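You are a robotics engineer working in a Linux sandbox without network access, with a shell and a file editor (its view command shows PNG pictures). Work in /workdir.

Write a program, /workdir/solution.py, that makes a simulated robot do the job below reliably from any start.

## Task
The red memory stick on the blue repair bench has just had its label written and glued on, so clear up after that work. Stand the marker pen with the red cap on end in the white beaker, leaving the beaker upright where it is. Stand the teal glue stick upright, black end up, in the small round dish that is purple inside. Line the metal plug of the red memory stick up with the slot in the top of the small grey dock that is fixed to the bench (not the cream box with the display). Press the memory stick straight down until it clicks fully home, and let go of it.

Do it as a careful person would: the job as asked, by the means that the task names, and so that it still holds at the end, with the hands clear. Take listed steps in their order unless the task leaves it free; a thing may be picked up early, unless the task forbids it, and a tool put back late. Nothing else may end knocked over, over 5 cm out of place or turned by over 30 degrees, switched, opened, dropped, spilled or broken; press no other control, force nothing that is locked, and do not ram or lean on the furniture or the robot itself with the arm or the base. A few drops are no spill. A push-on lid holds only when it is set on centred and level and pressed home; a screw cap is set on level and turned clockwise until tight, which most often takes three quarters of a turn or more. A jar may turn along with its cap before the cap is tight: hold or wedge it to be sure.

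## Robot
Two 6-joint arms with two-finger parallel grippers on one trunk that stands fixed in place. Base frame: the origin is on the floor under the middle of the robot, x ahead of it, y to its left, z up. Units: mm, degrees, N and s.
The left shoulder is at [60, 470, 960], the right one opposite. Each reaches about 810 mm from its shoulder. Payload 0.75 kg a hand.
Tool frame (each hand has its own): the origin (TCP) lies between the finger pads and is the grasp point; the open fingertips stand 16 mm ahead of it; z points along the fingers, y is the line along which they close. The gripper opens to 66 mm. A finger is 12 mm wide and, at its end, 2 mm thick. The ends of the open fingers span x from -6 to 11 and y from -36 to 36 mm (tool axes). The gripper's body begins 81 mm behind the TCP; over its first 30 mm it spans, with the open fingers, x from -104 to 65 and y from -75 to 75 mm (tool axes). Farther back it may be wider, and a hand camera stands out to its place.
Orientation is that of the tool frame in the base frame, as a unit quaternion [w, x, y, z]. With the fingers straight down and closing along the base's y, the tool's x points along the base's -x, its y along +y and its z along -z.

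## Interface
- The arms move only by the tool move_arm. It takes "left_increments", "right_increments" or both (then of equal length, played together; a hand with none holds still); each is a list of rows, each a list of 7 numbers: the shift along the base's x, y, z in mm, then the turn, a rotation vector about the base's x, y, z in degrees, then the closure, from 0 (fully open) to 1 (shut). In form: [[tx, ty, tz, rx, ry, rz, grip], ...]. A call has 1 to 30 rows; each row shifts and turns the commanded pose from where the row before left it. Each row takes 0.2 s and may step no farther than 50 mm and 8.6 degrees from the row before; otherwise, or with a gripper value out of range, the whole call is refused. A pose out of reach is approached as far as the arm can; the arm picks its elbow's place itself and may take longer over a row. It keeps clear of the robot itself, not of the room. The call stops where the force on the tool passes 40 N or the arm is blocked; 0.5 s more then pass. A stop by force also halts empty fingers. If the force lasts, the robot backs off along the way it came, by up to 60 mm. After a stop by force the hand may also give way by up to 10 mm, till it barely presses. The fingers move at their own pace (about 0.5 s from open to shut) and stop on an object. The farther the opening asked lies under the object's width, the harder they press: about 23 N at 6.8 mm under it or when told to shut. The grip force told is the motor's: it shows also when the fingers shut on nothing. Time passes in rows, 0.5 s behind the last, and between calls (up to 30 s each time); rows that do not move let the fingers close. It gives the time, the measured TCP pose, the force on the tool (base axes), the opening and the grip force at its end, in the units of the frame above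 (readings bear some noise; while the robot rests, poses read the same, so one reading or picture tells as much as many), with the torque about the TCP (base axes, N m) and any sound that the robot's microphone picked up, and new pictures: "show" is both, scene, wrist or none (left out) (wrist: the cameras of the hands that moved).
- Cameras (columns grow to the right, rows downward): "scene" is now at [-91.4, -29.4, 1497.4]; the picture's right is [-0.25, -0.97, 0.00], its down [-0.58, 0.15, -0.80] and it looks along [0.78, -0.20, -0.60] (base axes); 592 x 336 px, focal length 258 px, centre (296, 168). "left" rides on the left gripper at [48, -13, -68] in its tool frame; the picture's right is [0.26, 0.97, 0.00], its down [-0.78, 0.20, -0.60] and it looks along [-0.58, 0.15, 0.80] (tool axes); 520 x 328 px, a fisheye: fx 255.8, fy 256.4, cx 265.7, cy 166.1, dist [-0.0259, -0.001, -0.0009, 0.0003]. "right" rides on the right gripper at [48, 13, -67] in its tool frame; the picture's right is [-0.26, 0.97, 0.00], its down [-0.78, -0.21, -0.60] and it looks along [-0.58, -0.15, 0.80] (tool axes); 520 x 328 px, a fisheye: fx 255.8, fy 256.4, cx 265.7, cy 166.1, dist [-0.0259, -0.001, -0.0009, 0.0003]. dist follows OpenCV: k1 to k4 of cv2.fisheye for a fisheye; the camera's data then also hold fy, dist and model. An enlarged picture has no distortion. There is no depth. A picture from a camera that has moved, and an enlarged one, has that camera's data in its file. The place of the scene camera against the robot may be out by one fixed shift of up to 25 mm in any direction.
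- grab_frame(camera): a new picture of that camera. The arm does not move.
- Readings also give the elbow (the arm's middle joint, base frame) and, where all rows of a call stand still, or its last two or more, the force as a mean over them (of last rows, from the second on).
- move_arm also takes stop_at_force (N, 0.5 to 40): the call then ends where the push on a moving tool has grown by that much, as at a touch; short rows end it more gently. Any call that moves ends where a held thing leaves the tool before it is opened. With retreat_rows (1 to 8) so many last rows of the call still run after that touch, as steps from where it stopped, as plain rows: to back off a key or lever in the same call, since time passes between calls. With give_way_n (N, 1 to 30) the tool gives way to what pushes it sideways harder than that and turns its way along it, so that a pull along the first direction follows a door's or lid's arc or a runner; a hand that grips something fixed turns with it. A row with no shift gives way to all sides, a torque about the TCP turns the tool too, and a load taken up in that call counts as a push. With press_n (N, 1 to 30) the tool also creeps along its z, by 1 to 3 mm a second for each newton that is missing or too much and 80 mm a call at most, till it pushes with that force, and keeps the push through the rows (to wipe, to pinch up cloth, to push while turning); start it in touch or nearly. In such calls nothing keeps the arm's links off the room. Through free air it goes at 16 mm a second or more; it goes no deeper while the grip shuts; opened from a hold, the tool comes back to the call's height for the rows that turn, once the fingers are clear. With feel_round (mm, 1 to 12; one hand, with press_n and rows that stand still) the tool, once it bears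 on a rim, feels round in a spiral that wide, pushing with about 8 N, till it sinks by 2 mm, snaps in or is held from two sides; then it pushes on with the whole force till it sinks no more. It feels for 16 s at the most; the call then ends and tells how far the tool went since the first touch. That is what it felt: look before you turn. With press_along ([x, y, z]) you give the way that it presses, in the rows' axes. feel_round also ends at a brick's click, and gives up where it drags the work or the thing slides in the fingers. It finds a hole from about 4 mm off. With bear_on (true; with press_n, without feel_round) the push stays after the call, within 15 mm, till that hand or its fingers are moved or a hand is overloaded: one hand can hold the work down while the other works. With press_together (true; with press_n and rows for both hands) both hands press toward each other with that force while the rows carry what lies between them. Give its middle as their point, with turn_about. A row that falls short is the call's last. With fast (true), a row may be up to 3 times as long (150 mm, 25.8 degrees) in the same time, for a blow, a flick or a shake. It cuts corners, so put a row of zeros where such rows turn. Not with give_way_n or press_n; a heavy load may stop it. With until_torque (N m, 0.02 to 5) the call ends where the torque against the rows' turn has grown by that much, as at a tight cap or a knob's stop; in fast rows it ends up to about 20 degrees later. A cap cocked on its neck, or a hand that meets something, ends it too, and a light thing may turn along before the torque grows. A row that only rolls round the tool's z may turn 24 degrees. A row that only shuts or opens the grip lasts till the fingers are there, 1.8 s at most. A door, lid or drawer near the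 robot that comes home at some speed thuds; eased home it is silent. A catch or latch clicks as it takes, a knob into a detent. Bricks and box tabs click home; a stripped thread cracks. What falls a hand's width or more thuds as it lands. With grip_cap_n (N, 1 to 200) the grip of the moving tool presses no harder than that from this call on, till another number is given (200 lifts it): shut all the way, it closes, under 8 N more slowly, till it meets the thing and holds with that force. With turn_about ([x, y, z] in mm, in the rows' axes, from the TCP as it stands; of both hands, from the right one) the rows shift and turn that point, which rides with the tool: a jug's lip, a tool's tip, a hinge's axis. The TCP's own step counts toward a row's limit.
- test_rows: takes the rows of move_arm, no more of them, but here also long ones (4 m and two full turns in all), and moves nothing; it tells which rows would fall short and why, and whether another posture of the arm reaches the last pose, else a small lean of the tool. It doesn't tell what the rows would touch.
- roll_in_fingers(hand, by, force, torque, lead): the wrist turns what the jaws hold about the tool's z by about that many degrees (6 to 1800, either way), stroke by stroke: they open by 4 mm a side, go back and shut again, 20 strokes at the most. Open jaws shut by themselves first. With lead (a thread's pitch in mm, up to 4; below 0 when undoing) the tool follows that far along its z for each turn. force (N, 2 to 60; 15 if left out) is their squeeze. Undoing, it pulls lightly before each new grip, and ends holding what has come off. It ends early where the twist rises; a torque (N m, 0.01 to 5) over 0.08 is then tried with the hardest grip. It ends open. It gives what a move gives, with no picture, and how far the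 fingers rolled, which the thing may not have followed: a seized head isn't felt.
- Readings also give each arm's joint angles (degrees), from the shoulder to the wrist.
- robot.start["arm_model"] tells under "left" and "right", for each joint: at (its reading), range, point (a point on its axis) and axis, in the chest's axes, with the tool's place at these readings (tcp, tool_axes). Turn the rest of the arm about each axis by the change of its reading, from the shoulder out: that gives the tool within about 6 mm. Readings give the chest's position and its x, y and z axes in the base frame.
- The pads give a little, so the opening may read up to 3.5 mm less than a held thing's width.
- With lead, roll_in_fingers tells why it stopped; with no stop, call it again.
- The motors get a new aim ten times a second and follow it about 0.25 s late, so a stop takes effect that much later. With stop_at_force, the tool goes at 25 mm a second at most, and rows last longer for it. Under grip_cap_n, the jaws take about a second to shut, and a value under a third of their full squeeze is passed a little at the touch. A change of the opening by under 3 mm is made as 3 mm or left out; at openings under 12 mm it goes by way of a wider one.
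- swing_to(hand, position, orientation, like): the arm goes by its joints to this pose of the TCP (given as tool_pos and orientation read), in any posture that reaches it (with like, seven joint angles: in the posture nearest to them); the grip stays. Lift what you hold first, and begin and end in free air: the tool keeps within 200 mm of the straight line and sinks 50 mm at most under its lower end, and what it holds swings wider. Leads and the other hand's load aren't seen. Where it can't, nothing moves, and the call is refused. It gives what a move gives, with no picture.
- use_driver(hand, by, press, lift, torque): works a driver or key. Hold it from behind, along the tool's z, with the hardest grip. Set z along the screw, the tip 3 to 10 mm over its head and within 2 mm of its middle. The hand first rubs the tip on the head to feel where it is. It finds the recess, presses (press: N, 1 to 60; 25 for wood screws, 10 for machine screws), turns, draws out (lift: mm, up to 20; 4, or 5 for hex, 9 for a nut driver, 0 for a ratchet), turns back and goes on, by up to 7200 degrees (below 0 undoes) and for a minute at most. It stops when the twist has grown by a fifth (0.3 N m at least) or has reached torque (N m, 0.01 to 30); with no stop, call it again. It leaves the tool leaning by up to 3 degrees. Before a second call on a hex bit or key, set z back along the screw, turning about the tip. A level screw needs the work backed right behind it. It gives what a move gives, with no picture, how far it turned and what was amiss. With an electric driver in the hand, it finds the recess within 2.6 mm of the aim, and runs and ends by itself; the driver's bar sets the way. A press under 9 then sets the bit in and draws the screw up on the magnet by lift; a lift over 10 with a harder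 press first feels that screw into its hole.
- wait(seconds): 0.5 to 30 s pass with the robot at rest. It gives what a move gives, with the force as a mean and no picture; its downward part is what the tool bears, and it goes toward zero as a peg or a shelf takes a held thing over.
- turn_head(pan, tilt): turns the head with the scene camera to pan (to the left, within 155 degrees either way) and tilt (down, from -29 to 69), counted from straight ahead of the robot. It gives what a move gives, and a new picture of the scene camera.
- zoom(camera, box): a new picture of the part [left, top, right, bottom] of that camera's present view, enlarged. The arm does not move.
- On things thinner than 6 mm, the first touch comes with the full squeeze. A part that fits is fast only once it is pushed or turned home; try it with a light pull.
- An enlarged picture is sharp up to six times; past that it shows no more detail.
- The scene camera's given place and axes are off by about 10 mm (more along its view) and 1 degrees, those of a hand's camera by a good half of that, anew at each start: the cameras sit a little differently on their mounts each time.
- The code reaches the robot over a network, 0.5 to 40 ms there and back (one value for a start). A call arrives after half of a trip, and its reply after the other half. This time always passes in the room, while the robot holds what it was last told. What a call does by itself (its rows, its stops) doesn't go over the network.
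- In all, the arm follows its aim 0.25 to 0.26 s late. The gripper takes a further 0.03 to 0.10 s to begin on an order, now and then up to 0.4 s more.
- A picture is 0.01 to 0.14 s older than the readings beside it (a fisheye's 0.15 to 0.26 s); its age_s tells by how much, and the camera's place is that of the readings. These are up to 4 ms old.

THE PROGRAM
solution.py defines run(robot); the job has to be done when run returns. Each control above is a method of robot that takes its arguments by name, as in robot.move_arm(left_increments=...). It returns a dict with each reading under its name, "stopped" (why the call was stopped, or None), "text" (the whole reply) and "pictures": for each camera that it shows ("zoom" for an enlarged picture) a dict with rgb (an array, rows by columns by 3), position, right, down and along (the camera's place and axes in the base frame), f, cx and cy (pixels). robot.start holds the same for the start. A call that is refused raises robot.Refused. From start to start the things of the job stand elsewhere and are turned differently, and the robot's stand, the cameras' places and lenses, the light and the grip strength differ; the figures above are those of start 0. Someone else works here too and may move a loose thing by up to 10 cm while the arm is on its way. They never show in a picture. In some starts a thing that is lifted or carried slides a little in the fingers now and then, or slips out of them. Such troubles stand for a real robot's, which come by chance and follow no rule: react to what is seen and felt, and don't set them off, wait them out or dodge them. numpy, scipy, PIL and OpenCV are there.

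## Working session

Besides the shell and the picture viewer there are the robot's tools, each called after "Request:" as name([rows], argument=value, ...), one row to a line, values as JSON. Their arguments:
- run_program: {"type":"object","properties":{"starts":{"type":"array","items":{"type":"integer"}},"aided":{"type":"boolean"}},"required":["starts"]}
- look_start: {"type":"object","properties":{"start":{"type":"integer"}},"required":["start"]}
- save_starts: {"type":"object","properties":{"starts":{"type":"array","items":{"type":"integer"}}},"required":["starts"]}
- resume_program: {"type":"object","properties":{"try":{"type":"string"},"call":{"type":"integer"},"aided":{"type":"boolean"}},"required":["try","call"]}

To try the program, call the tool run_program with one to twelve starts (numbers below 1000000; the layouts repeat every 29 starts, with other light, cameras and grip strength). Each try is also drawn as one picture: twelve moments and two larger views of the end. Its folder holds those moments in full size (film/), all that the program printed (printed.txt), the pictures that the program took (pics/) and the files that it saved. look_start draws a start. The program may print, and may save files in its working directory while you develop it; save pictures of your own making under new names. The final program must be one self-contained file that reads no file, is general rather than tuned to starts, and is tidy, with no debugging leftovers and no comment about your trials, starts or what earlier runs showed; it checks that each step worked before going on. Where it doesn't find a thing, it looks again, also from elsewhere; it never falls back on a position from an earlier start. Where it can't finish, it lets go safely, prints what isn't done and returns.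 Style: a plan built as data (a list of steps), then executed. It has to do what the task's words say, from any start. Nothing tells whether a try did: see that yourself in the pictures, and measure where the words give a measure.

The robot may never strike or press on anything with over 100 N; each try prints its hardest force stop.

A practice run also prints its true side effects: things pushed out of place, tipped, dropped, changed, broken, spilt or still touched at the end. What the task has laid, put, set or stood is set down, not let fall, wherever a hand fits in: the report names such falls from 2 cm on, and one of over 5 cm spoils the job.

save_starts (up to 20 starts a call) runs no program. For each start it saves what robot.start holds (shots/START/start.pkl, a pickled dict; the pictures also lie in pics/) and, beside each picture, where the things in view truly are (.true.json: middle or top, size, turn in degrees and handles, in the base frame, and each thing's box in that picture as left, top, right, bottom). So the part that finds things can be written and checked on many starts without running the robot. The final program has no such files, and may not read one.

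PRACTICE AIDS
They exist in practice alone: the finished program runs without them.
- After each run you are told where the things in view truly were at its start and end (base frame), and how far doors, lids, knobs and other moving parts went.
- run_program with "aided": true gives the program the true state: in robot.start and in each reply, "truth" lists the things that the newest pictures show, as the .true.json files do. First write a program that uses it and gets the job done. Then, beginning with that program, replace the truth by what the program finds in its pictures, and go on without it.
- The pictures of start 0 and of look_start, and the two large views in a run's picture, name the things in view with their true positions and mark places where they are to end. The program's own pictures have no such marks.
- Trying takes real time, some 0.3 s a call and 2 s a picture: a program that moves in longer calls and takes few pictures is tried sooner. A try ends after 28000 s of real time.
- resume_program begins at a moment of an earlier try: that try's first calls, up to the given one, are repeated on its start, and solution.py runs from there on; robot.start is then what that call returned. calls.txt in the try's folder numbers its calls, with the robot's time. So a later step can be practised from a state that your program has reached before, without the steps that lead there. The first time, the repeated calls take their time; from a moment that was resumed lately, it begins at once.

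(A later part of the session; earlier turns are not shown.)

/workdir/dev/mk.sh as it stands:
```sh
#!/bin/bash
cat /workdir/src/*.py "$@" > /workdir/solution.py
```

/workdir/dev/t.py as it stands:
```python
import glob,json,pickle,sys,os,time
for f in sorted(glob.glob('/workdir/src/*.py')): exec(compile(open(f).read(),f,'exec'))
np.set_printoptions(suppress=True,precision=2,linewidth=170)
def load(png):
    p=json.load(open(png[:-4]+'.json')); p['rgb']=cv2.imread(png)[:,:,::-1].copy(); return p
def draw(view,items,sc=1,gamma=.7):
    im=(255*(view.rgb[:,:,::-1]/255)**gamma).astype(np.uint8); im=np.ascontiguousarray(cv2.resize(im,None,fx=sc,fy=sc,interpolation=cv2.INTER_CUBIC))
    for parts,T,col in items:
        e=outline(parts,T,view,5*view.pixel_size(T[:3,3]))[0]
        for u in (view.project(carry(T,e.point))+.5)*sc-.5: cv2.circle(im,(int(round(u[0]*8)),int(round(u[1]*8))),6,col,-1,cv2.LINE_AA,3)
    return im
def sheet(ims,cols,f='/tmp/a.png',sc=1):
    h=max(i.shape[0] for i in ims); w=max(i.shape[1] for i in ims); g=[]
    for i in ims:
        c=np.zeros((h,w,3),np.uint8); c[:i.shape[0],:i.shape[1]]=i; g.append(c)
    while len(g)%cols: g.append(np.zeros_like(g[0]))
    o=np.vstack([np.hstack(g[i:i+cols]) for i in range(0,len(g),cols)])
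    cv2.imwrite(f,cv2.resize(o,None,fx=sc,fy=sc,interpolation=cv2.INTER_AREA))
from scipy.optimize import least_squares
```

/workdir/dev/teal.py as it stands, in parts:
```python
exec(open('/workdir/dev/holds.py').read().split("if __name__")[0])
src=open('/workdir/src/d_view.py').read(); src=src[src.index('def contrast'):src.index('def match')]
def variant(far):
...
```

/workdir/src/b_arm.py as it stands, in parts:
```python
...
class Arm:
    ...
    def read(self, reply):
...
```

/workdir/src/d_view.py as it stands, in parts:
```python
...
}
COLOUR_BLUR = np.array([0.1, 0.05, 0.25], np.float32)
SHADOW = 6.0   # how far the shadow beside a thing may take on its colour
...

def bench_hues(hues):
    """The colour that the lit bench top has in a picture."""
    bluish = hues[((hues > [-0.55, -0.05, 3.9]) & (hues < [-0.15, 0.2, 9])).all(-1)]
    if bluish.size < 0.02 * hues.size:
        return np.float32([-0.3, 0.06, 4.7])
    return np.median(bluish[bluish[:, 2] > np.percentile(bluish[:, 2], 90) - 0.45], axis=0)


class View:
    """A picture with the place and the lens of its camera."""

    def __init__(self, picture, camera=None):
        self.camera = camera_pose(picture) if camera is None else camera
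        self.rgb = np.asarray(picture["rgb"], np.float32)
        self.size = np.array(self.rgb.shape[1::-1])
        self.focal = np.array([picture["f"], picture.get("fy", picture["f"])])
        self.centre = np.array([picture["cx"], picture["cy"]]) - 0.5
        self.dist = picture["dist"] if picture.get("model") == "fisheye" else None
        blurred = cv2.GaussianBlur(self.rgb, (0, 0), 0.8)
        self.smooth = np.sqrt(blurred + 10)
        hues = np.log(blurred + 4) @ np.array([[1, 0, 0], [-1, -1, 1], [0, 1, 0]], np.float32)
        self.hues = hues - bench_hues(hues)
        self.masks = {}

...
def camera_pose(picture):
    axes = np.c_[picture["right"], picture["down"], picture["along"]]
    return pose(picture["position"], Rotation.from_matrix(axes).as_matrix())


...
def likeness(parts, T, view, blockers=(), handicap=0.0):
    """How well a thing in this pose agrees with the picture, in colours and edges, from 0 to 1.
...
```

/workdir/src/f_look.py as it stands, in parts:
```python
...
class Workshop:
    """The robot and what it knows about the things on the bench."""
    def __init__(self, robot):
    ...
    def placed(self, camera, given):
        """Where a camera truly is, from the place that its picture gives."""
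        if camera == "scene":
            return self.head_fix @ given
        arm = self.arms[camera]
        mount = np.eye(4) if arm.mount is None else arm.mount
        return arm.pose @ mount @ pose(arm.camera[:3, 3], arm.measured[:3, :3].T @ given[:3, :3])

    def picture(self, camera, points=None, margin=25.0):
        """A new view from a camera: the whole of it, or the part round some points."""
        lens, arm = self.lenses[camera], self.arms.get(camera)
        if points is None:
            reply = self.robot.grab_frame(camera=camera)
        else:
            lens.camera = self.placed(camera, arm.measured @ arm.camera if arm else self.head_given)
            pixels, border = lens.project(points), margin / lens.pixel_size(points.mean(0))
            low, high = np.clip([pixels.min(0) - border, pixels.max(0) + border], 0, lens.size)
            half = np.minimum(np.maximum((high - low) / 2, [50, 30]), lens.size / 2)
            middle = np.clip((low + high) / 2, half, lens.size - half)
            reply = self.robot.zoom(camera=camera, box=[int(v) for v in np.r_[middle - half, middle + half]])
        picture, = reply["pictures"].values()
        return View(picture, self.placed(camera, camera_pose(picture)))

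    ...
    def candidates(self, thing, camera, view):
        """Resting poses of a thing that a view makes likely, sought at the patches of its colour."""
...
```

Request:
save_starts(starts=[2060,2061,2062,2063,2064,2065,2066,2067,2068,2069,2070,2071,2072,2073,2074,2075,2076,2077,2078,86])

```text
shots/2060: start.pkl, pics/000_scene.true.json, pics/000_right.true.json, pics/000_left.true.json
shots/2061: start.pkl, pics/000_scene.true.json, pics/000_right.true.json, pics/000_left.true.json
shots/2062: start.pkl, pics/000_scene.true.json, pics/000_right.true.json, pics/000_left.true.json
shots/2063: start.pkl, pics/000_scene.true.json, pics/000_right.true.json, pics/000_left.true.json
shots/2064: start.pkl, pics/000_scene.true.json, pics/000_right.true.json, pics/000_left.true.json
shots/2065: start.pkl, pics/000_scene.true.json, pics/000_right.true.json, pics/000_left.true.json
shots/2066: start.pkl, pics/000_scene.true.json, pics/000_right.true.json, pics/000_left.true.json
shots/2067: start.pkl, pics/000_scene.true.json, pics/000_right.true.json, pics/000_left.true.json
shots/2068: start.pkl, pics/000_scene.true.json, pics/000_right.true.json, pics/000_left.true.json
shots/2069: start.pkl, pics/000_scene.true.json, pics/000_right.true.json, pics/000_left.true.json
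shots/2070: start.pkl, pics/000_scene.true.json, pics/000_right.true.json, pics/000_left.true.json
shots/2071: start.pkl, pics/000_scene.true.json, pics/000_right.true.json, pics/000_left.true.json
shots/2072: start.pkl, pics/000_scene.true.json, pics/000_right.true.json, pics/000_left.true.json
shots/2073: start.pkl, pics/000_scene.true.json, pics/000_right.true.json, pics/000_left.true.json
shots/2074: start.pkl, pics/000_scene.true.json, pics/000_right.true.json, pics/000_left.true.json
shots/2075: start.pkl, pics/000_scene.true.json, pics/000_right.true.json, pics/000_left.true.json
shots/2076: start.pkl, pics/000_scene.true.json, pics/000_right.true.json, pics/000_left.true.json
shots/2077: start.pkl, pics/000_scene.true.json, pics/000_right.true.json, pics/000_left.true.json
shots/2078: start.pkl, pics/000_scene.true.json, pics/000_right.true.json, pics/000_left.true.json
shots/86: start.pkl, pics/000_scene.true.json, pics/000_right.true.json, pics/000_left.true.json
```

```bash
cd /workdir; python3 -c "
import json;print(json.load(open('shots/2000/pics/000_scene.true.json'))[:2] if isinstance(json.load(open('shots/2000/pics/000_scene.true.json')),list) else json.load(open('shots/2000/pics/000_scene.true.json')))"; cat shots/2000/pics/000_scene.json
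```

```text
{'time_s': 0.0, 'things': [{'name': 'marker pen', 'centre': [461.0, -41.0, 909.0], 'size': [135.0, 20.0, 18.0], 'yaw': -56.0, 'tilt': 0, 'foot_top_z': [900.0, 918.0], 'box': [249, 208, 281, 233]}, {'name': 'rinsing beaker', 'centre': [667.0, -226.0, 960.0], 'size': [88.0, 86.0, 120.0], 'yaw': 167.0, 'tilt': 0, 'foot_top_z': [900.0, 1020.0], 'box': [292, 151, 313, 185]}, {'name': 'bed glue dauber', 'centre': [448.0, 132.0, 949.0], 'size': [27.0, 26.0, 98.0], 'yaw': 7.0, 'tilt': 0, 'foot_top_z': [900.0, 998.0], 'box': [204, 210, 219, 236]}, {'name': 'glue dish', 'centre': [587.0, 71.0, 906.0], 'size': [70.0, 70.0, 12.0], 'yaw': -96.0, 'tilt': 0, 'foot_top_z': [900.0, 912.0], 'box': [225, 194, 244, 209]}, {'name': 'memory stick dock', 'centre': [552.0, 127.0, 915.0], 'size': [100.0, 40.0, 30.0], 'yaw': -135.0, 'tilt': 0, 'foot_top_z': [900.0, 930.0], 'box': [208, 201, 230, 218]}, {'name': 'first aid cabinet door', 'centre': [429.0, -642.0, 1530.0], 'handles': [[312.0, -713.0, 1484.0]], 'moves': 'turns', 'axis': [0.0, 0.0, -1.0], 'pivot': [550.0, -509.0, 1530.0], 'now': 0.0, 'shut_open': [0.0, 105.0], 'box': [398, 0, 592, 107]}]}
{"position": [-88.0, -26.5, 1503.2], "right": [-0.2172, -0.9761, 0.0], "down": [-0.5448, 0.1212, -0.8298], "along": [0.81, -0.1802, -0.5581], "f": 215.8, "cx": 296.0, "cy": 168.0, "age_s": 0.03}
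```

```bash
cd /workdir; cat > dev/hues.py <<'E'
exec(open('/workdir/dev/t.py').read())
seen={}
for d in glob.glob('/workdir/shots/*'): seen[int(d.split('/')[-1])]=d
for d in glob.glob('/workdir/runs/*_start*'):
    try: seen.setdefault(int(d.split('start')[-1]),d)
    except: pass
rows={c:[] for c in('scene','left','right')}
for s,d in sorted(seen.items()):
  for c in rows:
    f=f'{d}/pics/000_{c}.png'
    if not os.path.exists(f): continue
    rgb=cv2.imread(f)[:,:,::-1].astype(np.float32); b=cv2.GaussianBlur(rgb,(0,0),.8)
    h=np.log(b+4)@np.array([[1,0,0],[-1,-1,1],[0,1,0]],np.float32)
    br=h[h[...,2]>3.9]
    wall=np.median(br[(np.abs(br[:,0]-np.median(br[:,0]))<.1)],axis=0)
    m=br[(br[:,0]<wall[0]-.2)]
    if len(m)<500: continue
    m=m[m[:,2]>np.percentile(m[:,2],90)-.45]
    rows[c].append([s,*np.median(m,axis=0),*wall,*bench_hues(h)])
for c,r in rows.items():
    r=np.array(r); print(c,len(r))
    print(' mean',r.mean(0)[1:],'\n sd',r.std(0)[1:].round(3).tolist(),'\n min',r.min(0)[1:],'\n max',r.max(0)[1:])
    d=r[:,1:4]-r[:,4:7]; print(' bench-wall',d.mean(0),d.std(0).round(3).tolist(),d.min(0),d.max(0))
    e=np.abs(r[:,1:3]-r[:,7:9]).max(1)
    for k in np.argsort(-e)[:5]: print('  ',r[k])
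    for j in(1,2,3): print('  ext',j,[(int(r[k,0]),round(r[k,j],2)) for k in np.argsort(r[:,j])[[0,1,2,-3,-2,-1]]])
E
python3 dev/hues.py
```

```text
scene 151
 mean [-0.3   0.06  4.81  0.04 -0.05  5.07 -0.3   0.06  4.81] 
 sd [0.041, 0.039, 0.132, 0.033, 0.037, 0.117, 0.04, 0.037, 0.131] 
 min [-0.43 -0.08  4.3  -0.09 -0.19  4.58 -0.42 -0.03  4.3 ] 
 max [-0.18  0.14  5.13  0.14  0.03  5.31 -0.19  0.14  5.13]
 bench-wall [-0.34  0.11 -0.26] [0.022, 0.007, 0.052] [-0.4   0.09 -0.38] [-0.29  0.13 -0.12]
   [86.   -0.27 -0.08  4.68  0.07 -0.19  4.98 -0.3   0.06  4.7 ]
   [2078.     -0.21   -0.01    4.64    0.14   -0.12    4.84   -0.21   -0.01    4.65]
   [16.   -0.43  0.13  4.82 -0.09  0.02  5.08 -0.42  0.13  4.83]
   [2057.     -0.18   -0.02    4.9     0.12   -0.12    5.22   -0.19   -0.02    4.91]
   [24.   -0.37  0.12  4.82 -0.03  0.01  5.08 -0.37  0.12  4.81]
  ext 1 [(16, np.float64(-0.43)), (2002, np.float64(-0.4)), (49, np.float64(-0.4)), (2068, np.float64(-0.21)), (2078, np.float64(-0.21)), (2057, np.float64(-0.18))]
  ext 2 [(86, np.float64(-0.08)), (2064, np.float64(-0.03)), (2057, np.float64(-0.02)), (2022, np.float64(0.13)), (16, np.float64(0.13)), (2066, np.float64(0.14))]
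  ext 3 [(71, np.float64(4.3)), (2038, np.float64(4.45)), (2009, np.float64(4.48)), (2069, np.float64(5.09)), (2068, np.float64(5.12)), (9, np.float64(5.13))]
left 151
 mean [-0.3   0.07  4.88  0.07 -0.08  4.96 -0.3   0.07  4.88] 
 sd [0.037, 0.036, 0.124, 0.03, 0.038, 0.099, 0.037, 0.036, 0.124] 
 min [-0.39 -0.01  4.62 -0.02 -0.15  4.74 -0.39 -0.01  4.62] 
 max [-0.21  0.16  5.16  0.14  0.02  5.23 -0.21  0.16  5.16]
 bench-wall [-0.37  0.14 -0.09] [0.019, 0.008, 0.063] [-0.41  0.12 -0.21] [-0.33  0.16  0.09]
   [86.   -0.27  0.01  4.76  0.12 -0.15  4.85 -0.27  0.01  4.76]
   [2061.     -0.22    0.02    5.01    0.12   -0.12    4.97   -0.23    0.02    5.01]
   [2008.     -0.25    0.03    4.82    0.12   -0.12    5.01   -0.25    0.03    4.83]
   [10.   -0.21  0.01  4.9   0.14 -0.13  4.93 -0.21  0.01  4.91]
   [2024.     -0.26    0.06    4.83    0.12   -0.09    4.94   -0.26    0.06    4.83]
  ext 1 [(49, np.float64(-0.39)), (2023, np.float64(-0.39)), (24, np.float64(-0.38)), (2061, np.float64(-0.22)), (48, np.float64(-0.22)), (10, np.float64(-0.21))]
  ext 2 [(76, np.float64(-0.01)), (2064, np.float64(-0.01)), (2021, np.float64(0.0)), (2014, np.float64(0.14)), (6, np.float64(0.15)), (2023, np.float64(0.16))]
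  ext 3 [(20, np.float64(4.62)), (43, np.float64(4.64)), (69, np.float64(4.67)), (2057, np.float64(5.15)), (31, np.float64(5.16)), (2068, np.float64(5.16))]
right 151
 mean [-0.29  0.06  4.73  0.04 -0.05  5.06 -0.29  0.06  4.74] 
 sd [0.046, 0.038, 0.137, 0.034, 0.036, 0.113, 0.041, 0.036, 0.133] 
 min [-0.43 -0.04  4.4  -0.05 -0.14  4.83 -0.42 -0.02  4.42] 
 max [-0.13  0.15  5.15  0.16  0.04  5.39 -0.19  0.15  5.16]
 bench-wall [-0.33  0.11 -0.32] [0.026, 0.007, 0.059] [-0.4   0.08 -0.46] [-0.27  0.13 -0.16]
   [10.   -0.13 -0.04  4.79  0.16 -0.14  5.06 -0.3   0.06  4.7 ]
   [2060.     -0.4     0.14    4.44   -0.      0.01    4.87   -0.3     0.06    4.7 ]
   [2028.     -0.25    0.      4.8     0.06   -0.1     5.14   -0.3     0.06    4.7 ]
   [2002.     -0.32    0.07    4.51    0.03   -0.04    4.85   -0.3     0.06    4.7 ]
   [41.   -0.34  0.13  4.76 -0.03  0.02  5.06 -0.32  0.12  4.77]
  ext 1 [(11, np.float64(-0.43)), (2060, np.float64(-0.4)), (2022, np.float64(-0.39)), (66, np.float64(-0.19)), (40, np.float64(-0.18)), (10, np.float64(-0.13))]
  ext 2 [(10, np.float64(-0.04)), (76, np.float64(-0.02)), (2025, np.float64(-0.02)), (2060, np.float64(0.14)), (2019, np.float64(0.15)), (2022, np.float64(0.15))]
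  ext 3 [(7, np.float64(4.4)), (2060, np.float64(4.44)), (43, np.float64(4.47)), (14, np.float64(5.07)), (2044, np.float64(5.12)), (32, np.float64(5.15))]
```

```bash
cd /workdir; grep -n -B6 -A6 "passed its limit" runs/030_start83/log.txt | cut -c1-200 | head -70; grep -n "cpu" runs/030_start83/log.txt -B3 | cut -c1-160 | head -40
```

```text
526-  watch left dish #327
527-   sight left dish #327
528-     locate v189 purple 2 like 0.89 d [ 1.5 -1.8  8.9] [ -3.3  -5.6 179.1]
529-  line err [ -1.4   1.7 -10.1] [0.6 1.  0.1] op 23.9 F [12.5 -7.6  4.5] jr -1
530-  line err [-1.2  0.7  2. ] [ 0.1 -0.2 -0.4] op 23.9 F [-18.6  11.5  -8.2] jr -2
531- lower left #330
532:   TEXT stopped in row 5 (left hand): the force on the tool passed its limit at 40 N (the readings are from after the stop); the commanded pose is now the measured one
533-   line err [ 3.3 -2.6 -0.2] [-0.3 -0.2  0.1] op 23.8 F [10.7 -7.4  5.9] jr 5
534-   line err [ 2.8 -2.2 -0.3] [-0.1 -0.3  0.1] op 23.8 F [12.7 -8.6  4.6] jr 6
535-  inspect_hold left #333
536-    locate v190 teal 3 like 0.74 d [-0.9 -0.   0.4] [-0.4 -1.1  0.1]
537-   hold: tool at [ 0.2  0.6 18.8] z [-0.02, -0.35, -0.94] op 23.8 est [606.2 114.4 951.9] true (array([602.,  96., 952.]), 83.0, 4)
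538-  let_go left #334
539:    TEXT stopped in row 3 (left hand): the force on the tool passed its limit at 40 N (the readings are from after the stop); the commanded pose is now the measured one
540:    TEXT stopped in row 4 (left hand): the force on the tool passed its limit at 40 N (the readings are from after the stop); the commanded pose is now the measured one
541-    line err [  2.2  -0.9 -20.3] [ 0.9  1.2 -0.1] op 38.8 F [ 33.5 -19.4   5.8] jr 10
542-clear_hands #338
543-  line err [-3.2  2.3 -0.8] [0.2 0.2 0. ] op 38.8 F [-22.2  13.8 -11.8] jr 7
544- travel left #339
545:  TEXT stopped in row 3 (left hand): the force on the tool passed its limit at 40 N (the readings are from after the stop); the commanded pose is now the measured one
546-  q [  1.4 -22.1 101.3  -0.2 101.    2.5] err [ 1.2  1.1 -1.4 -0.1 -0.   2.4] op 38.8
547-review #341
548- find beaker scene #341
549-   locate v191 white 1 like 1.0 d [-0.1  0.  -0.2] [-0.1 -0.4  2.5]
550-  found (array([ 651.8, -179.7,  960. ]), [0.0, 0.0, 1.0]) (array([ 644., -206.,  960.]), 102.0, 0)
551- find dish scene #343
28-carry_out pen #17
29- best_way pen #18
30-  -> grip(right m3.40 op34 at[  0.    7.5 -60.3] z[-0.0, -0.87, 0.5] x[-0.0, -0.5, -0.87])
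31:  cpu 5.17
--
47-    locate v011 red 3 like 0.94 d [ 2.  -1.  -1.3] [-0.2 -0.3  0.3]
48- best_way pen #23
49-  -> grip(right m3.50 op34 at[ -0.    7.1 -60.9] z[0.0, -0.82, 0.57] x[-0.0, -0.57, -0.82])
50:  cpu 4.58
--
100- examine marker pen #53
101- best_way pen #53
102-  -> grip(right m1.45 op34 at[-5.7 10.7 55.1] z[0.47, -0.88, -0.09] x[0.04, -0.08, 1.0])
103:  cpu 5.33
104- better_place pen #53
105-  best_way pen #53
106-   -> grip(right m3.45 op34 at[ 0.   7.1 58.9] z[0.0, -0.82, -0.57] x[-0.0, -0.57, 0.82])
107:   cpu 4.12
108-  best_way pen #53
109-   -> grip(right m3.11 op34 at[ -2.3   9.2 -62.7] z[0.2, -0.79, 0.57] x[0.14, -0.56, -0.82])
110:   cpu 8.69
--
171-  found (array([453. , -32.8, 909.1]), [0.43, -0.9, 0.0]) (array([447., -56., 909.]), -66.0, 0)
172- best_way pen #80
173-  -> grip(right m3.38 op34 at[-0.   7.5 58.3] z[0.0, -0.87, -0.5] x[-0.0, -0.5, 0.87])
174:  cpu 7.7
--
189-    locate v037 red 3 like 0.86 d [-0.9  0.4 -1.2] [ 0.   0.  -0.7]
190- best_way pen #88
191-  -> grip(right m3.39 op34 at[-0.   7.1 58.9] z[-0.0, -0.82, -0.57] x[0.0, -0.57, 0.82])
192:  cpu 6.36
--
210-   -> m1.39 tool z [0.55, 0.6, -0.58] x [0.42, 0.41, 0.81]
211-  travel right #100
212-   q [ 18.9  28.1  44.3  23.5  57.6 150.1] err [ 0.6  0.1 -1.1 -1.7  1.2  1.2] op 18.4
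213:   cpu 7.84
--
298-   locate v061 purple 2 like 0.44 d [-5.6  3.9 -0. ] [  0.    0.1 -13.3]
299-   locate v062 purple 2 like 0.15 d [ 2.7 -1.6 -0. ] [-0.1 -0.  -4.5]
300-  UNSEEN (array([599.6, 119.2, 906. ]), [0.0, 0.0, 1.0]) (array([598.,  93., 906.]), -52.0, 0)
```

```bash
cd /workdir; python3 - <<'E'
p='src/d_view.py'; s=open(p).read()
old=s[s.index('def bench_hues'):s.index('class View')]
new='''def bench_hues(hues, expected=None):
    """The colour that the lit bench top has in a picture, near an expected one.

    In a camera's first picture, which is mostly of grey walls and floor, these tell the colour cast.
    """
    if expected is None:
        expected = np.median(hues[hues[..., 2] >= np.median(hues[..., 2])], axis=0) + BENCH_AGAINST_GREY
    near = hues[((hues - expected > [-0.25, -0.11, -0.9]) & (hues - expected < [0.15, 0.14, 9])).all(-1)]
    if near.size < 0.02 * hues.size:
        return expected
    return np.median(near[near[:, 2] > np.percentile(near[:, 2], 90) - 0.45], axis=0)


'''
s=s.replace(old,new)
s=s.replace('''COLOUR_BLUR =''','''BENCH_AGAINST_GREY = np.float32([-0.34, 0.12, -0.3])
COLOUR_BLUR =''')
s=s.replace('def __init__(self, picture, camera=None):','def __init__(self, picture, camera=None, bench=None):')
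s=s.replace('''        self.hues = hues - bench_hues(hues)
''','''        self.bench = bench_hues(hues, bench)
        self.hues = hues - self.bench
''')
open(p,'w').write(s)
p='src/f_look.py'; s=open(p).read()
s=s.replace("return View(picture, self.placed(camera, camera_pose(picture)))","return View(picture, self.placed(camera, camera_pose(picture)), lens.bench)")
open(p,'w').write(s)
E
cat > /tmp/h2.py <<'E'
exec(open('/workdir/dev/t.py').read())
seen={}
for d in glob.glob('/workdir/shots/*'): seen[int(d.split('/')[-1])]=d
for d in glob.glob('/workdir/runs/*_start*'):
    try: seen.setdefault(int(d.split('start')[-1]),d)
    except: pass
for c in('scene','left','right'):
  r=[]
  for s,d in sorted(seen.items()):
    rgb=cv2.imread(f'{d}/pics/000_{c}.png')[:,:,::-1].astype(np.float32); b=cv2.GaussianBlur(rgb,(0,0),.8)
    h=np.log(b+4)@np.array([[1,0,0],[-1,-1,1],[0,1,0]],np.float32)
    e=np.median(h[h[...,2]>=np.median(h[...,2])],axis=0)+BENCH_AGAINST_GREY
    got=bench_hues(h); r.append([s,*(got-e),*got])
  r=np.array(r); print(c,'got-exp',r[:,1:4].mean(0),r[:,1:4].std(0).round(3).tolist(),r[:,1:4].min(0),r[:,1:4].max(0),'fallbacks',(np.abs(r[:,1:4]).max(1)<1e-6).sum()); print(r[np.isin(r[:,0],[86,10,2060,16])])
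E
python3 /tmp/h2.py
```

```text
scene got-exp [ 0.01 -0.01 -0.01] [0.022, 0.007, 0.062] [-0.05 -0.04 -0.17] [0.05 0.01 0.12] fallbacks 0
[[  10.      0.04   -0.01   -0.09   -0.26    0.04    4.9 ]
 [  16.      0.     -0.     -0.06   -0.42    0.13    4.83]
 [  86.      0.     -0.01   -0.07   -0.27   -0.08    4.68]
 [2060.     -0.04    0.01   -0.12   -0.36    0.12    4.69]]
left got-exp [-0.02  0.02  0.25] [0.022, 0.012, 0.025] [-0.06 -0.02  0.17] [0.05 0.04 0.36] fallbacks 0
[[  10.      0.      0.02    0.27   -0.21    0.01    4.9 ]
 [  16.     -0.03    0.02    0.24   -0.28    0.06    4.78]
 [  86.     -0.04    0.03    0.28   -0.27    0.01    4.76]
 [2060.     -0.     -0.      0.22   -0.34    0.12    5.  ]]
right got-exp [ 0.01 -0.02 -0.05] [0.026, 0.007, 0.059] [-0.05 -0.04 -0.18] [0.07 0.   0.11] fallbacks 2
[[  10.      0.05   -0.02   -0.01   -0.13   -0.04    4.79]
 [  16.      0.01   -0.02   -0.06   -0.3     0.09    4.72]
 [  86.     -0.     -0.02   -0.17   -0.25   -0.      4.52]
 [2060.      0.      0.      0.     -0.34    0.13    4.6 ]]
```

```bash
cd /workdir; sed -n 255,300p runs/030_start83/log.txt | grep -v "locate" | cut -c1-190; echo ...; sed -n 300,530p runs/030_start83/log.txt | grep -v "locate" | cut -c1-190 | tail -90
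```

```text
   take_bearings left #121
    bias [-0.   0.1  0.1 -5.4  2.  -1.9 -1.3  4.5  1.3  0.6 -0.5 -0.5]
  find beaker #122
   found (array([ 652.1, -179.8,  960. ]), [0.0, 0.0, 1.0]) (array([ 644., -206.,  960.]), 102.0, 0)
  sight left glue stick #123
 best_way glue #124
  -> grip(left m3.90 op42 at[-2.5  1.4 22.1] z[0.5, -0.29, -0.82] x[-0.71, 0.41, -0.57])
 pick grip(left m3.90 op42 at[-2.5  1.4 22.1] z[0.5, -0.29, -0.82] x[-0.71, 0.41, -0.57]) glue stick #124
  travel left #125
   q [34.9  8.8 96.9  1.7 38.   9.1] err [ 0.3  0.3  0.2 -0.2  0.1 -0. ] op 42.0
  sight left glue stick #126
   line err [ 0.4 -0.8  0.1] [-0.5  0.  -0.1] op 42.0 F [-9.7  5.6  0.5] jr 26
  sight left glue stick #128
   line err [ 0.   0.7 -0.4] [-0.  -0.2  0.1] op 42.0 F [-14.9   9.3  -1.1] jr 25
   line err [0.5 0.9 0.8] [ 0.3 -0.   0.1] op 30.0 F [-13.8  10.7  -4.4] jr 25
   line err [ 0.6 -1.   1.2] [-0.3 -0.   0.3] op 30.0 F [-0.7 -0.3  5.9] jr 25
   line err [-1.2 -0.9 -8.5] [ 0.4  0.6 -0.5] op 23.6 F [ -0.7   0.6 -10.1] jr 32
  inspect_hold left #135
   hold: tool at [-0.5  0.5 23.6] z [0.48, -0.29, -0.83] op 23.6 est [498.  180.9 985.3] true (array([496., 158., 985.]), -102.0, 1)
 best_seat glue left #136
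  -> m1.86 tool z [0.48, -0.29, -0.83] x [-0.72, 0.41, -0.56]
  line err [ 3.1 -1.8 -5.6] [0.5 0.3 0.2] op 23.6 F [ 23.8 -14.7   1.5] jr 18
 INJECT drop glue stick [593.  116.2 990.2]
 TROUBLE injected drop
clear_hands #141
  line err [0.5 0.1 1.9] [-0.2 -0.  -0.1] op 0.0 F [ 20.2 -14.3   1. ] jr 22
 travel left #142
  q [  0.6 -24.6 101.6   0.1 101.7   0.2] err [ 0.4 -1.4 -1.1  0.2  0.7  0. ] op 0.0
review #143
 find beaker scene #143
  found (array([ 652.1, -179.8,  960. ]), [0.0, 0.0, 1.0]) (array([ 644., -206.,  960.]), 102.0, 0)
 find dish scene #145
  UNSEEN (array([599.6, 119.2, 906. ]), [0.0, 0.0, 1.0]) (array([598.,  93., 906.]), -52.0, 0)
...
  UNSEEN (array([500.3, 182.2, 949. ]), [0.0, 0.0, 1.0]) (array([582., 102., 931.]), -120.0, 69)
  cpu 11.86
 turn_head #197
 find dish scene #200
  UNSEEN (array([599.6, 119.2, 906. ]), [0.0, 0.0, 1.0]) (array([598.,  93., 906.]), -52.0, 0)
  cpu 4.49
 find glue stick scene #209
  UNSEEN (array([500.3, 182.2, 949. ]), [0.0, 0.0, 1.0]) (array([582., 102., 931.]), -120.0, 69)
  cpu 12.86
 turn_head #224
 find dish scene #227
  UNSEEN (array([599.6, 119.2, 906. ]), [0.0, 0.0, 1.0]) (array([598.,  93., 906.]), -52.0, 0)
  cpu 4.29
 find glue stick scene #236
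  UNSEEN (array([500.3, 182.2, 949. ]), [0.0, 0.0, 1.0]) (array([582., 102., 931.]), -120.0, 69)
  cpu 13.52
 look_at left #251
  travel left #252
   q [40.2 14.  59.5  5.9 90.2  2.5] err [-0.2  0.7  0.7 -0.1 -0.5 -0.1] op 65.5
  take_bearings left #253
   bias [-0.   0.1  0.3 -5.9  1.7 -1.6  0.3  4.7  1.   0.3  0.1 -0.4]
 find dish left #254
  found (array([601.9, 118.4, 906. ]), [0.0, 0.0, 1.0]) (array([598.,  93., 906.]), -52.0, 0)
  cpu 3.04
 find glue stick left #261
  UNSEEN (array([500.3, 182.2, 949. ]), [0.0, 0.0, 1.0]) (array([582., 102., 931.]), -120.0, 69)
  cpu 12.83
 clear_hands #275
  travel left #275
   q [  0.4 -24.2 102.4  -0.1 101.3   0.3] err [ 0.2 -1.  -0.3  0.   0.3  0.1] op 65.5
 look_at right #276
  travel right #277
   q [44.5 14.2 60.3 -2.8 89.6  0.8] err [ 0.3  0.8  1.2 -0.1 -0.3  0.3] op 65.9
  take_bearings right #278
   bias [-0.3 -0.1  0.1  2.6  2.3 -0.5 19.8 15.4  0.   0.   0.7  0.1]
 find glue stick right #280
  found (array([585. , 123.7, 930.5]), [-0.53, 0.82, 0.22]) (array([582., 102., 931.]), -120.0, 69)
  cpu 17.87
 clear_hands #301
  travel right #301
   q [  0.3 -23.5 101.2  -0.4 101.5  -0.3] err [ 0.2 -0.4 -1.5 -0.2  0.6 -0.1] op 65.9
 STATES ['done', 'open', 'open']
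carry_out glue #302
 examine glue stick #303
  look_at left #303
   travel left #303
    q [33.3 31.1 51.7  5.6 76.2  2.2] err [-0.5  0.   2.2 -0.2 -1.  -0.3] op 65.5
   take_bearings left #304
    bias [ 0.2 -0.1  0.4 -6.1  1.7 -1.4  0.6  4.2  1.7  0.4  0.5 -0.5]
  clear_hands #307
   travel left #307
    q [ -0.  -23.2 100.8   0.2 101.7  -0.1] err [-0.2 -0.  -1.9  0.4  0.7 -0.2] op 65.5
 best_way glue #308
  -> grip(left m3.35 op42 at[-0.8  6.6 14.4] z[0.08, -0.66, -0.74] x[-0.09, 0.74, -0.67])
 look_over grip(left m3.35 op42 at[-0.8  6.6 14.4] z[0.08, -0.66, -0.74] x[-0.09, 0.74, -0.67]) glue stick #308
  look_at left #308
   travel left #308
    q [ 23.   27.1  62.2  30.3  65.1 146.8] err [ 0.3  1.9 -1.6 -1.3  2.4  1.3] op 65.5
   take_bearings left #309
    bias [-0.  -0.2  0.4 -5.8  2.  -2.4 -3.1 -4.3  3.2  3.4 -2.   1.5]
  find beaker #310
   found (array([ 651.9, -179.7,  960. ]), [0.0, 0.0, 1.0]) (array([ 644., -206.,  960.]), 102.0, 0)
  sight left glue stick #311
 best_way glue #312
  -> grip(left m3.38 op42 at[ 0.   4.  13.3] z[-0.0, -0.53, -0.85] x[-0.0, 0.85, -0.53])
 pick grip(left m3.38 op42 at[ 0.   4.  13.3] z[-0.0, -0.53, -0.85] x[-0.0, 0.85, -0.53]) glue stick #312
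  travel left #313
   q [ 27.6  23.1  89.   34.2  24.7 149.3] err [-0.2 -0.2  0.8 -1.3 -0.3  1.4] op 42.6
  sight left glue stick #314
   line err [-1.   0.6  3.6] [ 0.3 -0.5  0.2] op 42.6 F [-13.9   8.5   1.2] jr 14
   line err [-0.   0.   0.2] [-0.1  0.1  0.2] op 42.6 F [-18.2   7.1   0.1] jr 14
  sight left glue stick #317
   line err [0.6 2.2 3.5] [-0.2 -0.2  0.1] op 42.6 F [-15.6   8.1   3.9] jr 14
   line err [2.  0.2 4.3] [-0.5 -0.4 -0. ] op 30.6 F [-19.9  10.7   5.5] jr 14
   line err [ 2.2 -0.7  3.2] [-0.2 -0.9 -0. ] op 30.6 F [ 3.8 -0.3  9.7] jr 13
   line err [ -3.8  -3.3 -20.1] [ 1.3  2.5 -0.4] op 24.1 F [ -2.    1.1 -10.7] jr 15
  inspect_hold left #324
   hold: tool at [ 0.1 -0.9 18.3] z [-0.02, -0.36, -0.93] op 24.1 est [580.2 117.1 961.9] true (array([580.,  99., 954.]), -122.0, 67)
 bring_over glue left #325
  best_seat glue left #325
   -> m0.70 tool z [0.36, -0.23, -0.91] x [-0.79, 0.45, -0.42]
  travel left #325
   q [31.  48.5 28.2 13.4 73.7  0.2] err [-0.1 -3.5  6.6  2.9 -5.5 -3. ] op 23.9
   cpu 4.75
  inspect_hold left #326
   hold: tool at [ 0.  -0.  18.7] z [-0.01, -0.36, -0.93] op 23.9 est [597.9 110.  994.9] true (array([595.,  92., 986.]), 81.0, 9)
  watch left dish #327
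   sight left dish #327
  line err [ -1.4   1.7 -10.1] [0.6 1.  0.1] op 23.9 F [12.5 -7.6  4.5] jr -1
  line err [-1.2  0.7  2. ] [ 0.1 -0.2 -0.4] op 23.9 F [-18.6  11.5  -8.2] jr -2
```

```bash
cd /workdir; dev/mk.sh dev/dbg.py; cat > /tmp/h3.py <<'E'
exec(open('/workdir/dev/t.py').read())
class R: pass
res=[]
for d in sorted(glob.glob('/workdir/shots/*'),key=lambda d:int(d.split('/')[-1])):
    r=R(); r.start=pickle.load(open(d+'/start.pkl','rb')); shop=Workshop(r); v=shop.lenses['scene']
    c=shop.candidates(shop.things['box'],'scene',v)
    tr={t['name']:np.array(t['centre']) for t in json.load(open(d+'/pics/000_scene.true.json'))['things']}
    dk=tr['memory stick dock']
    res.append((d.split('/')[-1],len(c),(c[0][:3,3]-dk)[:2] if c else None,likeness(shop.things['box'].parts,c[0],v).like if c else 0,v.focal[0]))
a=np.array([r[2] for r in res if r[2] is not None]); m=np.median(a,0); print(len(res),len(a),m)
for r in res:
    if r[2] is None or np.linalg.norm(r[2]-m)>40 or r[3]<.65: print(r)
print(sorted((r[4],r[0]) for r in res)[:3],sorted((r[4],r[0]) for r in res)[-3:])
E
python3 /tmp/h3.py
```

```text
109 109 [ 144.84 -125.95]
('4', 3, array([ 184.63, -119.27]), np.float64(0.861844306289774), np.float64(237.3))
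('8', 3, array([ 76.54, -95.88]), np.float64(0.7721037365413227), np.float64(235.5))
('10', 3, array([ 193.9 , -135.47]), np.float64(0.8469345337983754), np.float64(244.9))
('15', 3, array([ 185.97, -135.37]), np.float64(0.8501061458612579), np.float64(263.7))
('25', 3, array([ 182.82, -159.61]), np.float64(0.8401743273667256), np.float64(276.5))
('28', 3, array([ 184.7, -120.8]), np.float64(0.8981518002990495), np.float64(203.4))
('2008', 3, array([ 102.12, -136.63]), np.float64(0.9032865737463912), np.float64(207.4))
('2043', 3, array([ 107.5 , -141.72]), np.float64(0.875753146495386), np.float64(215.4))
[(np.float64(200.2), '2057'), (np.float64(201.7), '21'), (np.float64(203.3), '2022')] [(np.float64(277.3), '2052'), (np.float64(277.4), '2054'), (np.float64(278.2), '2066')]
```

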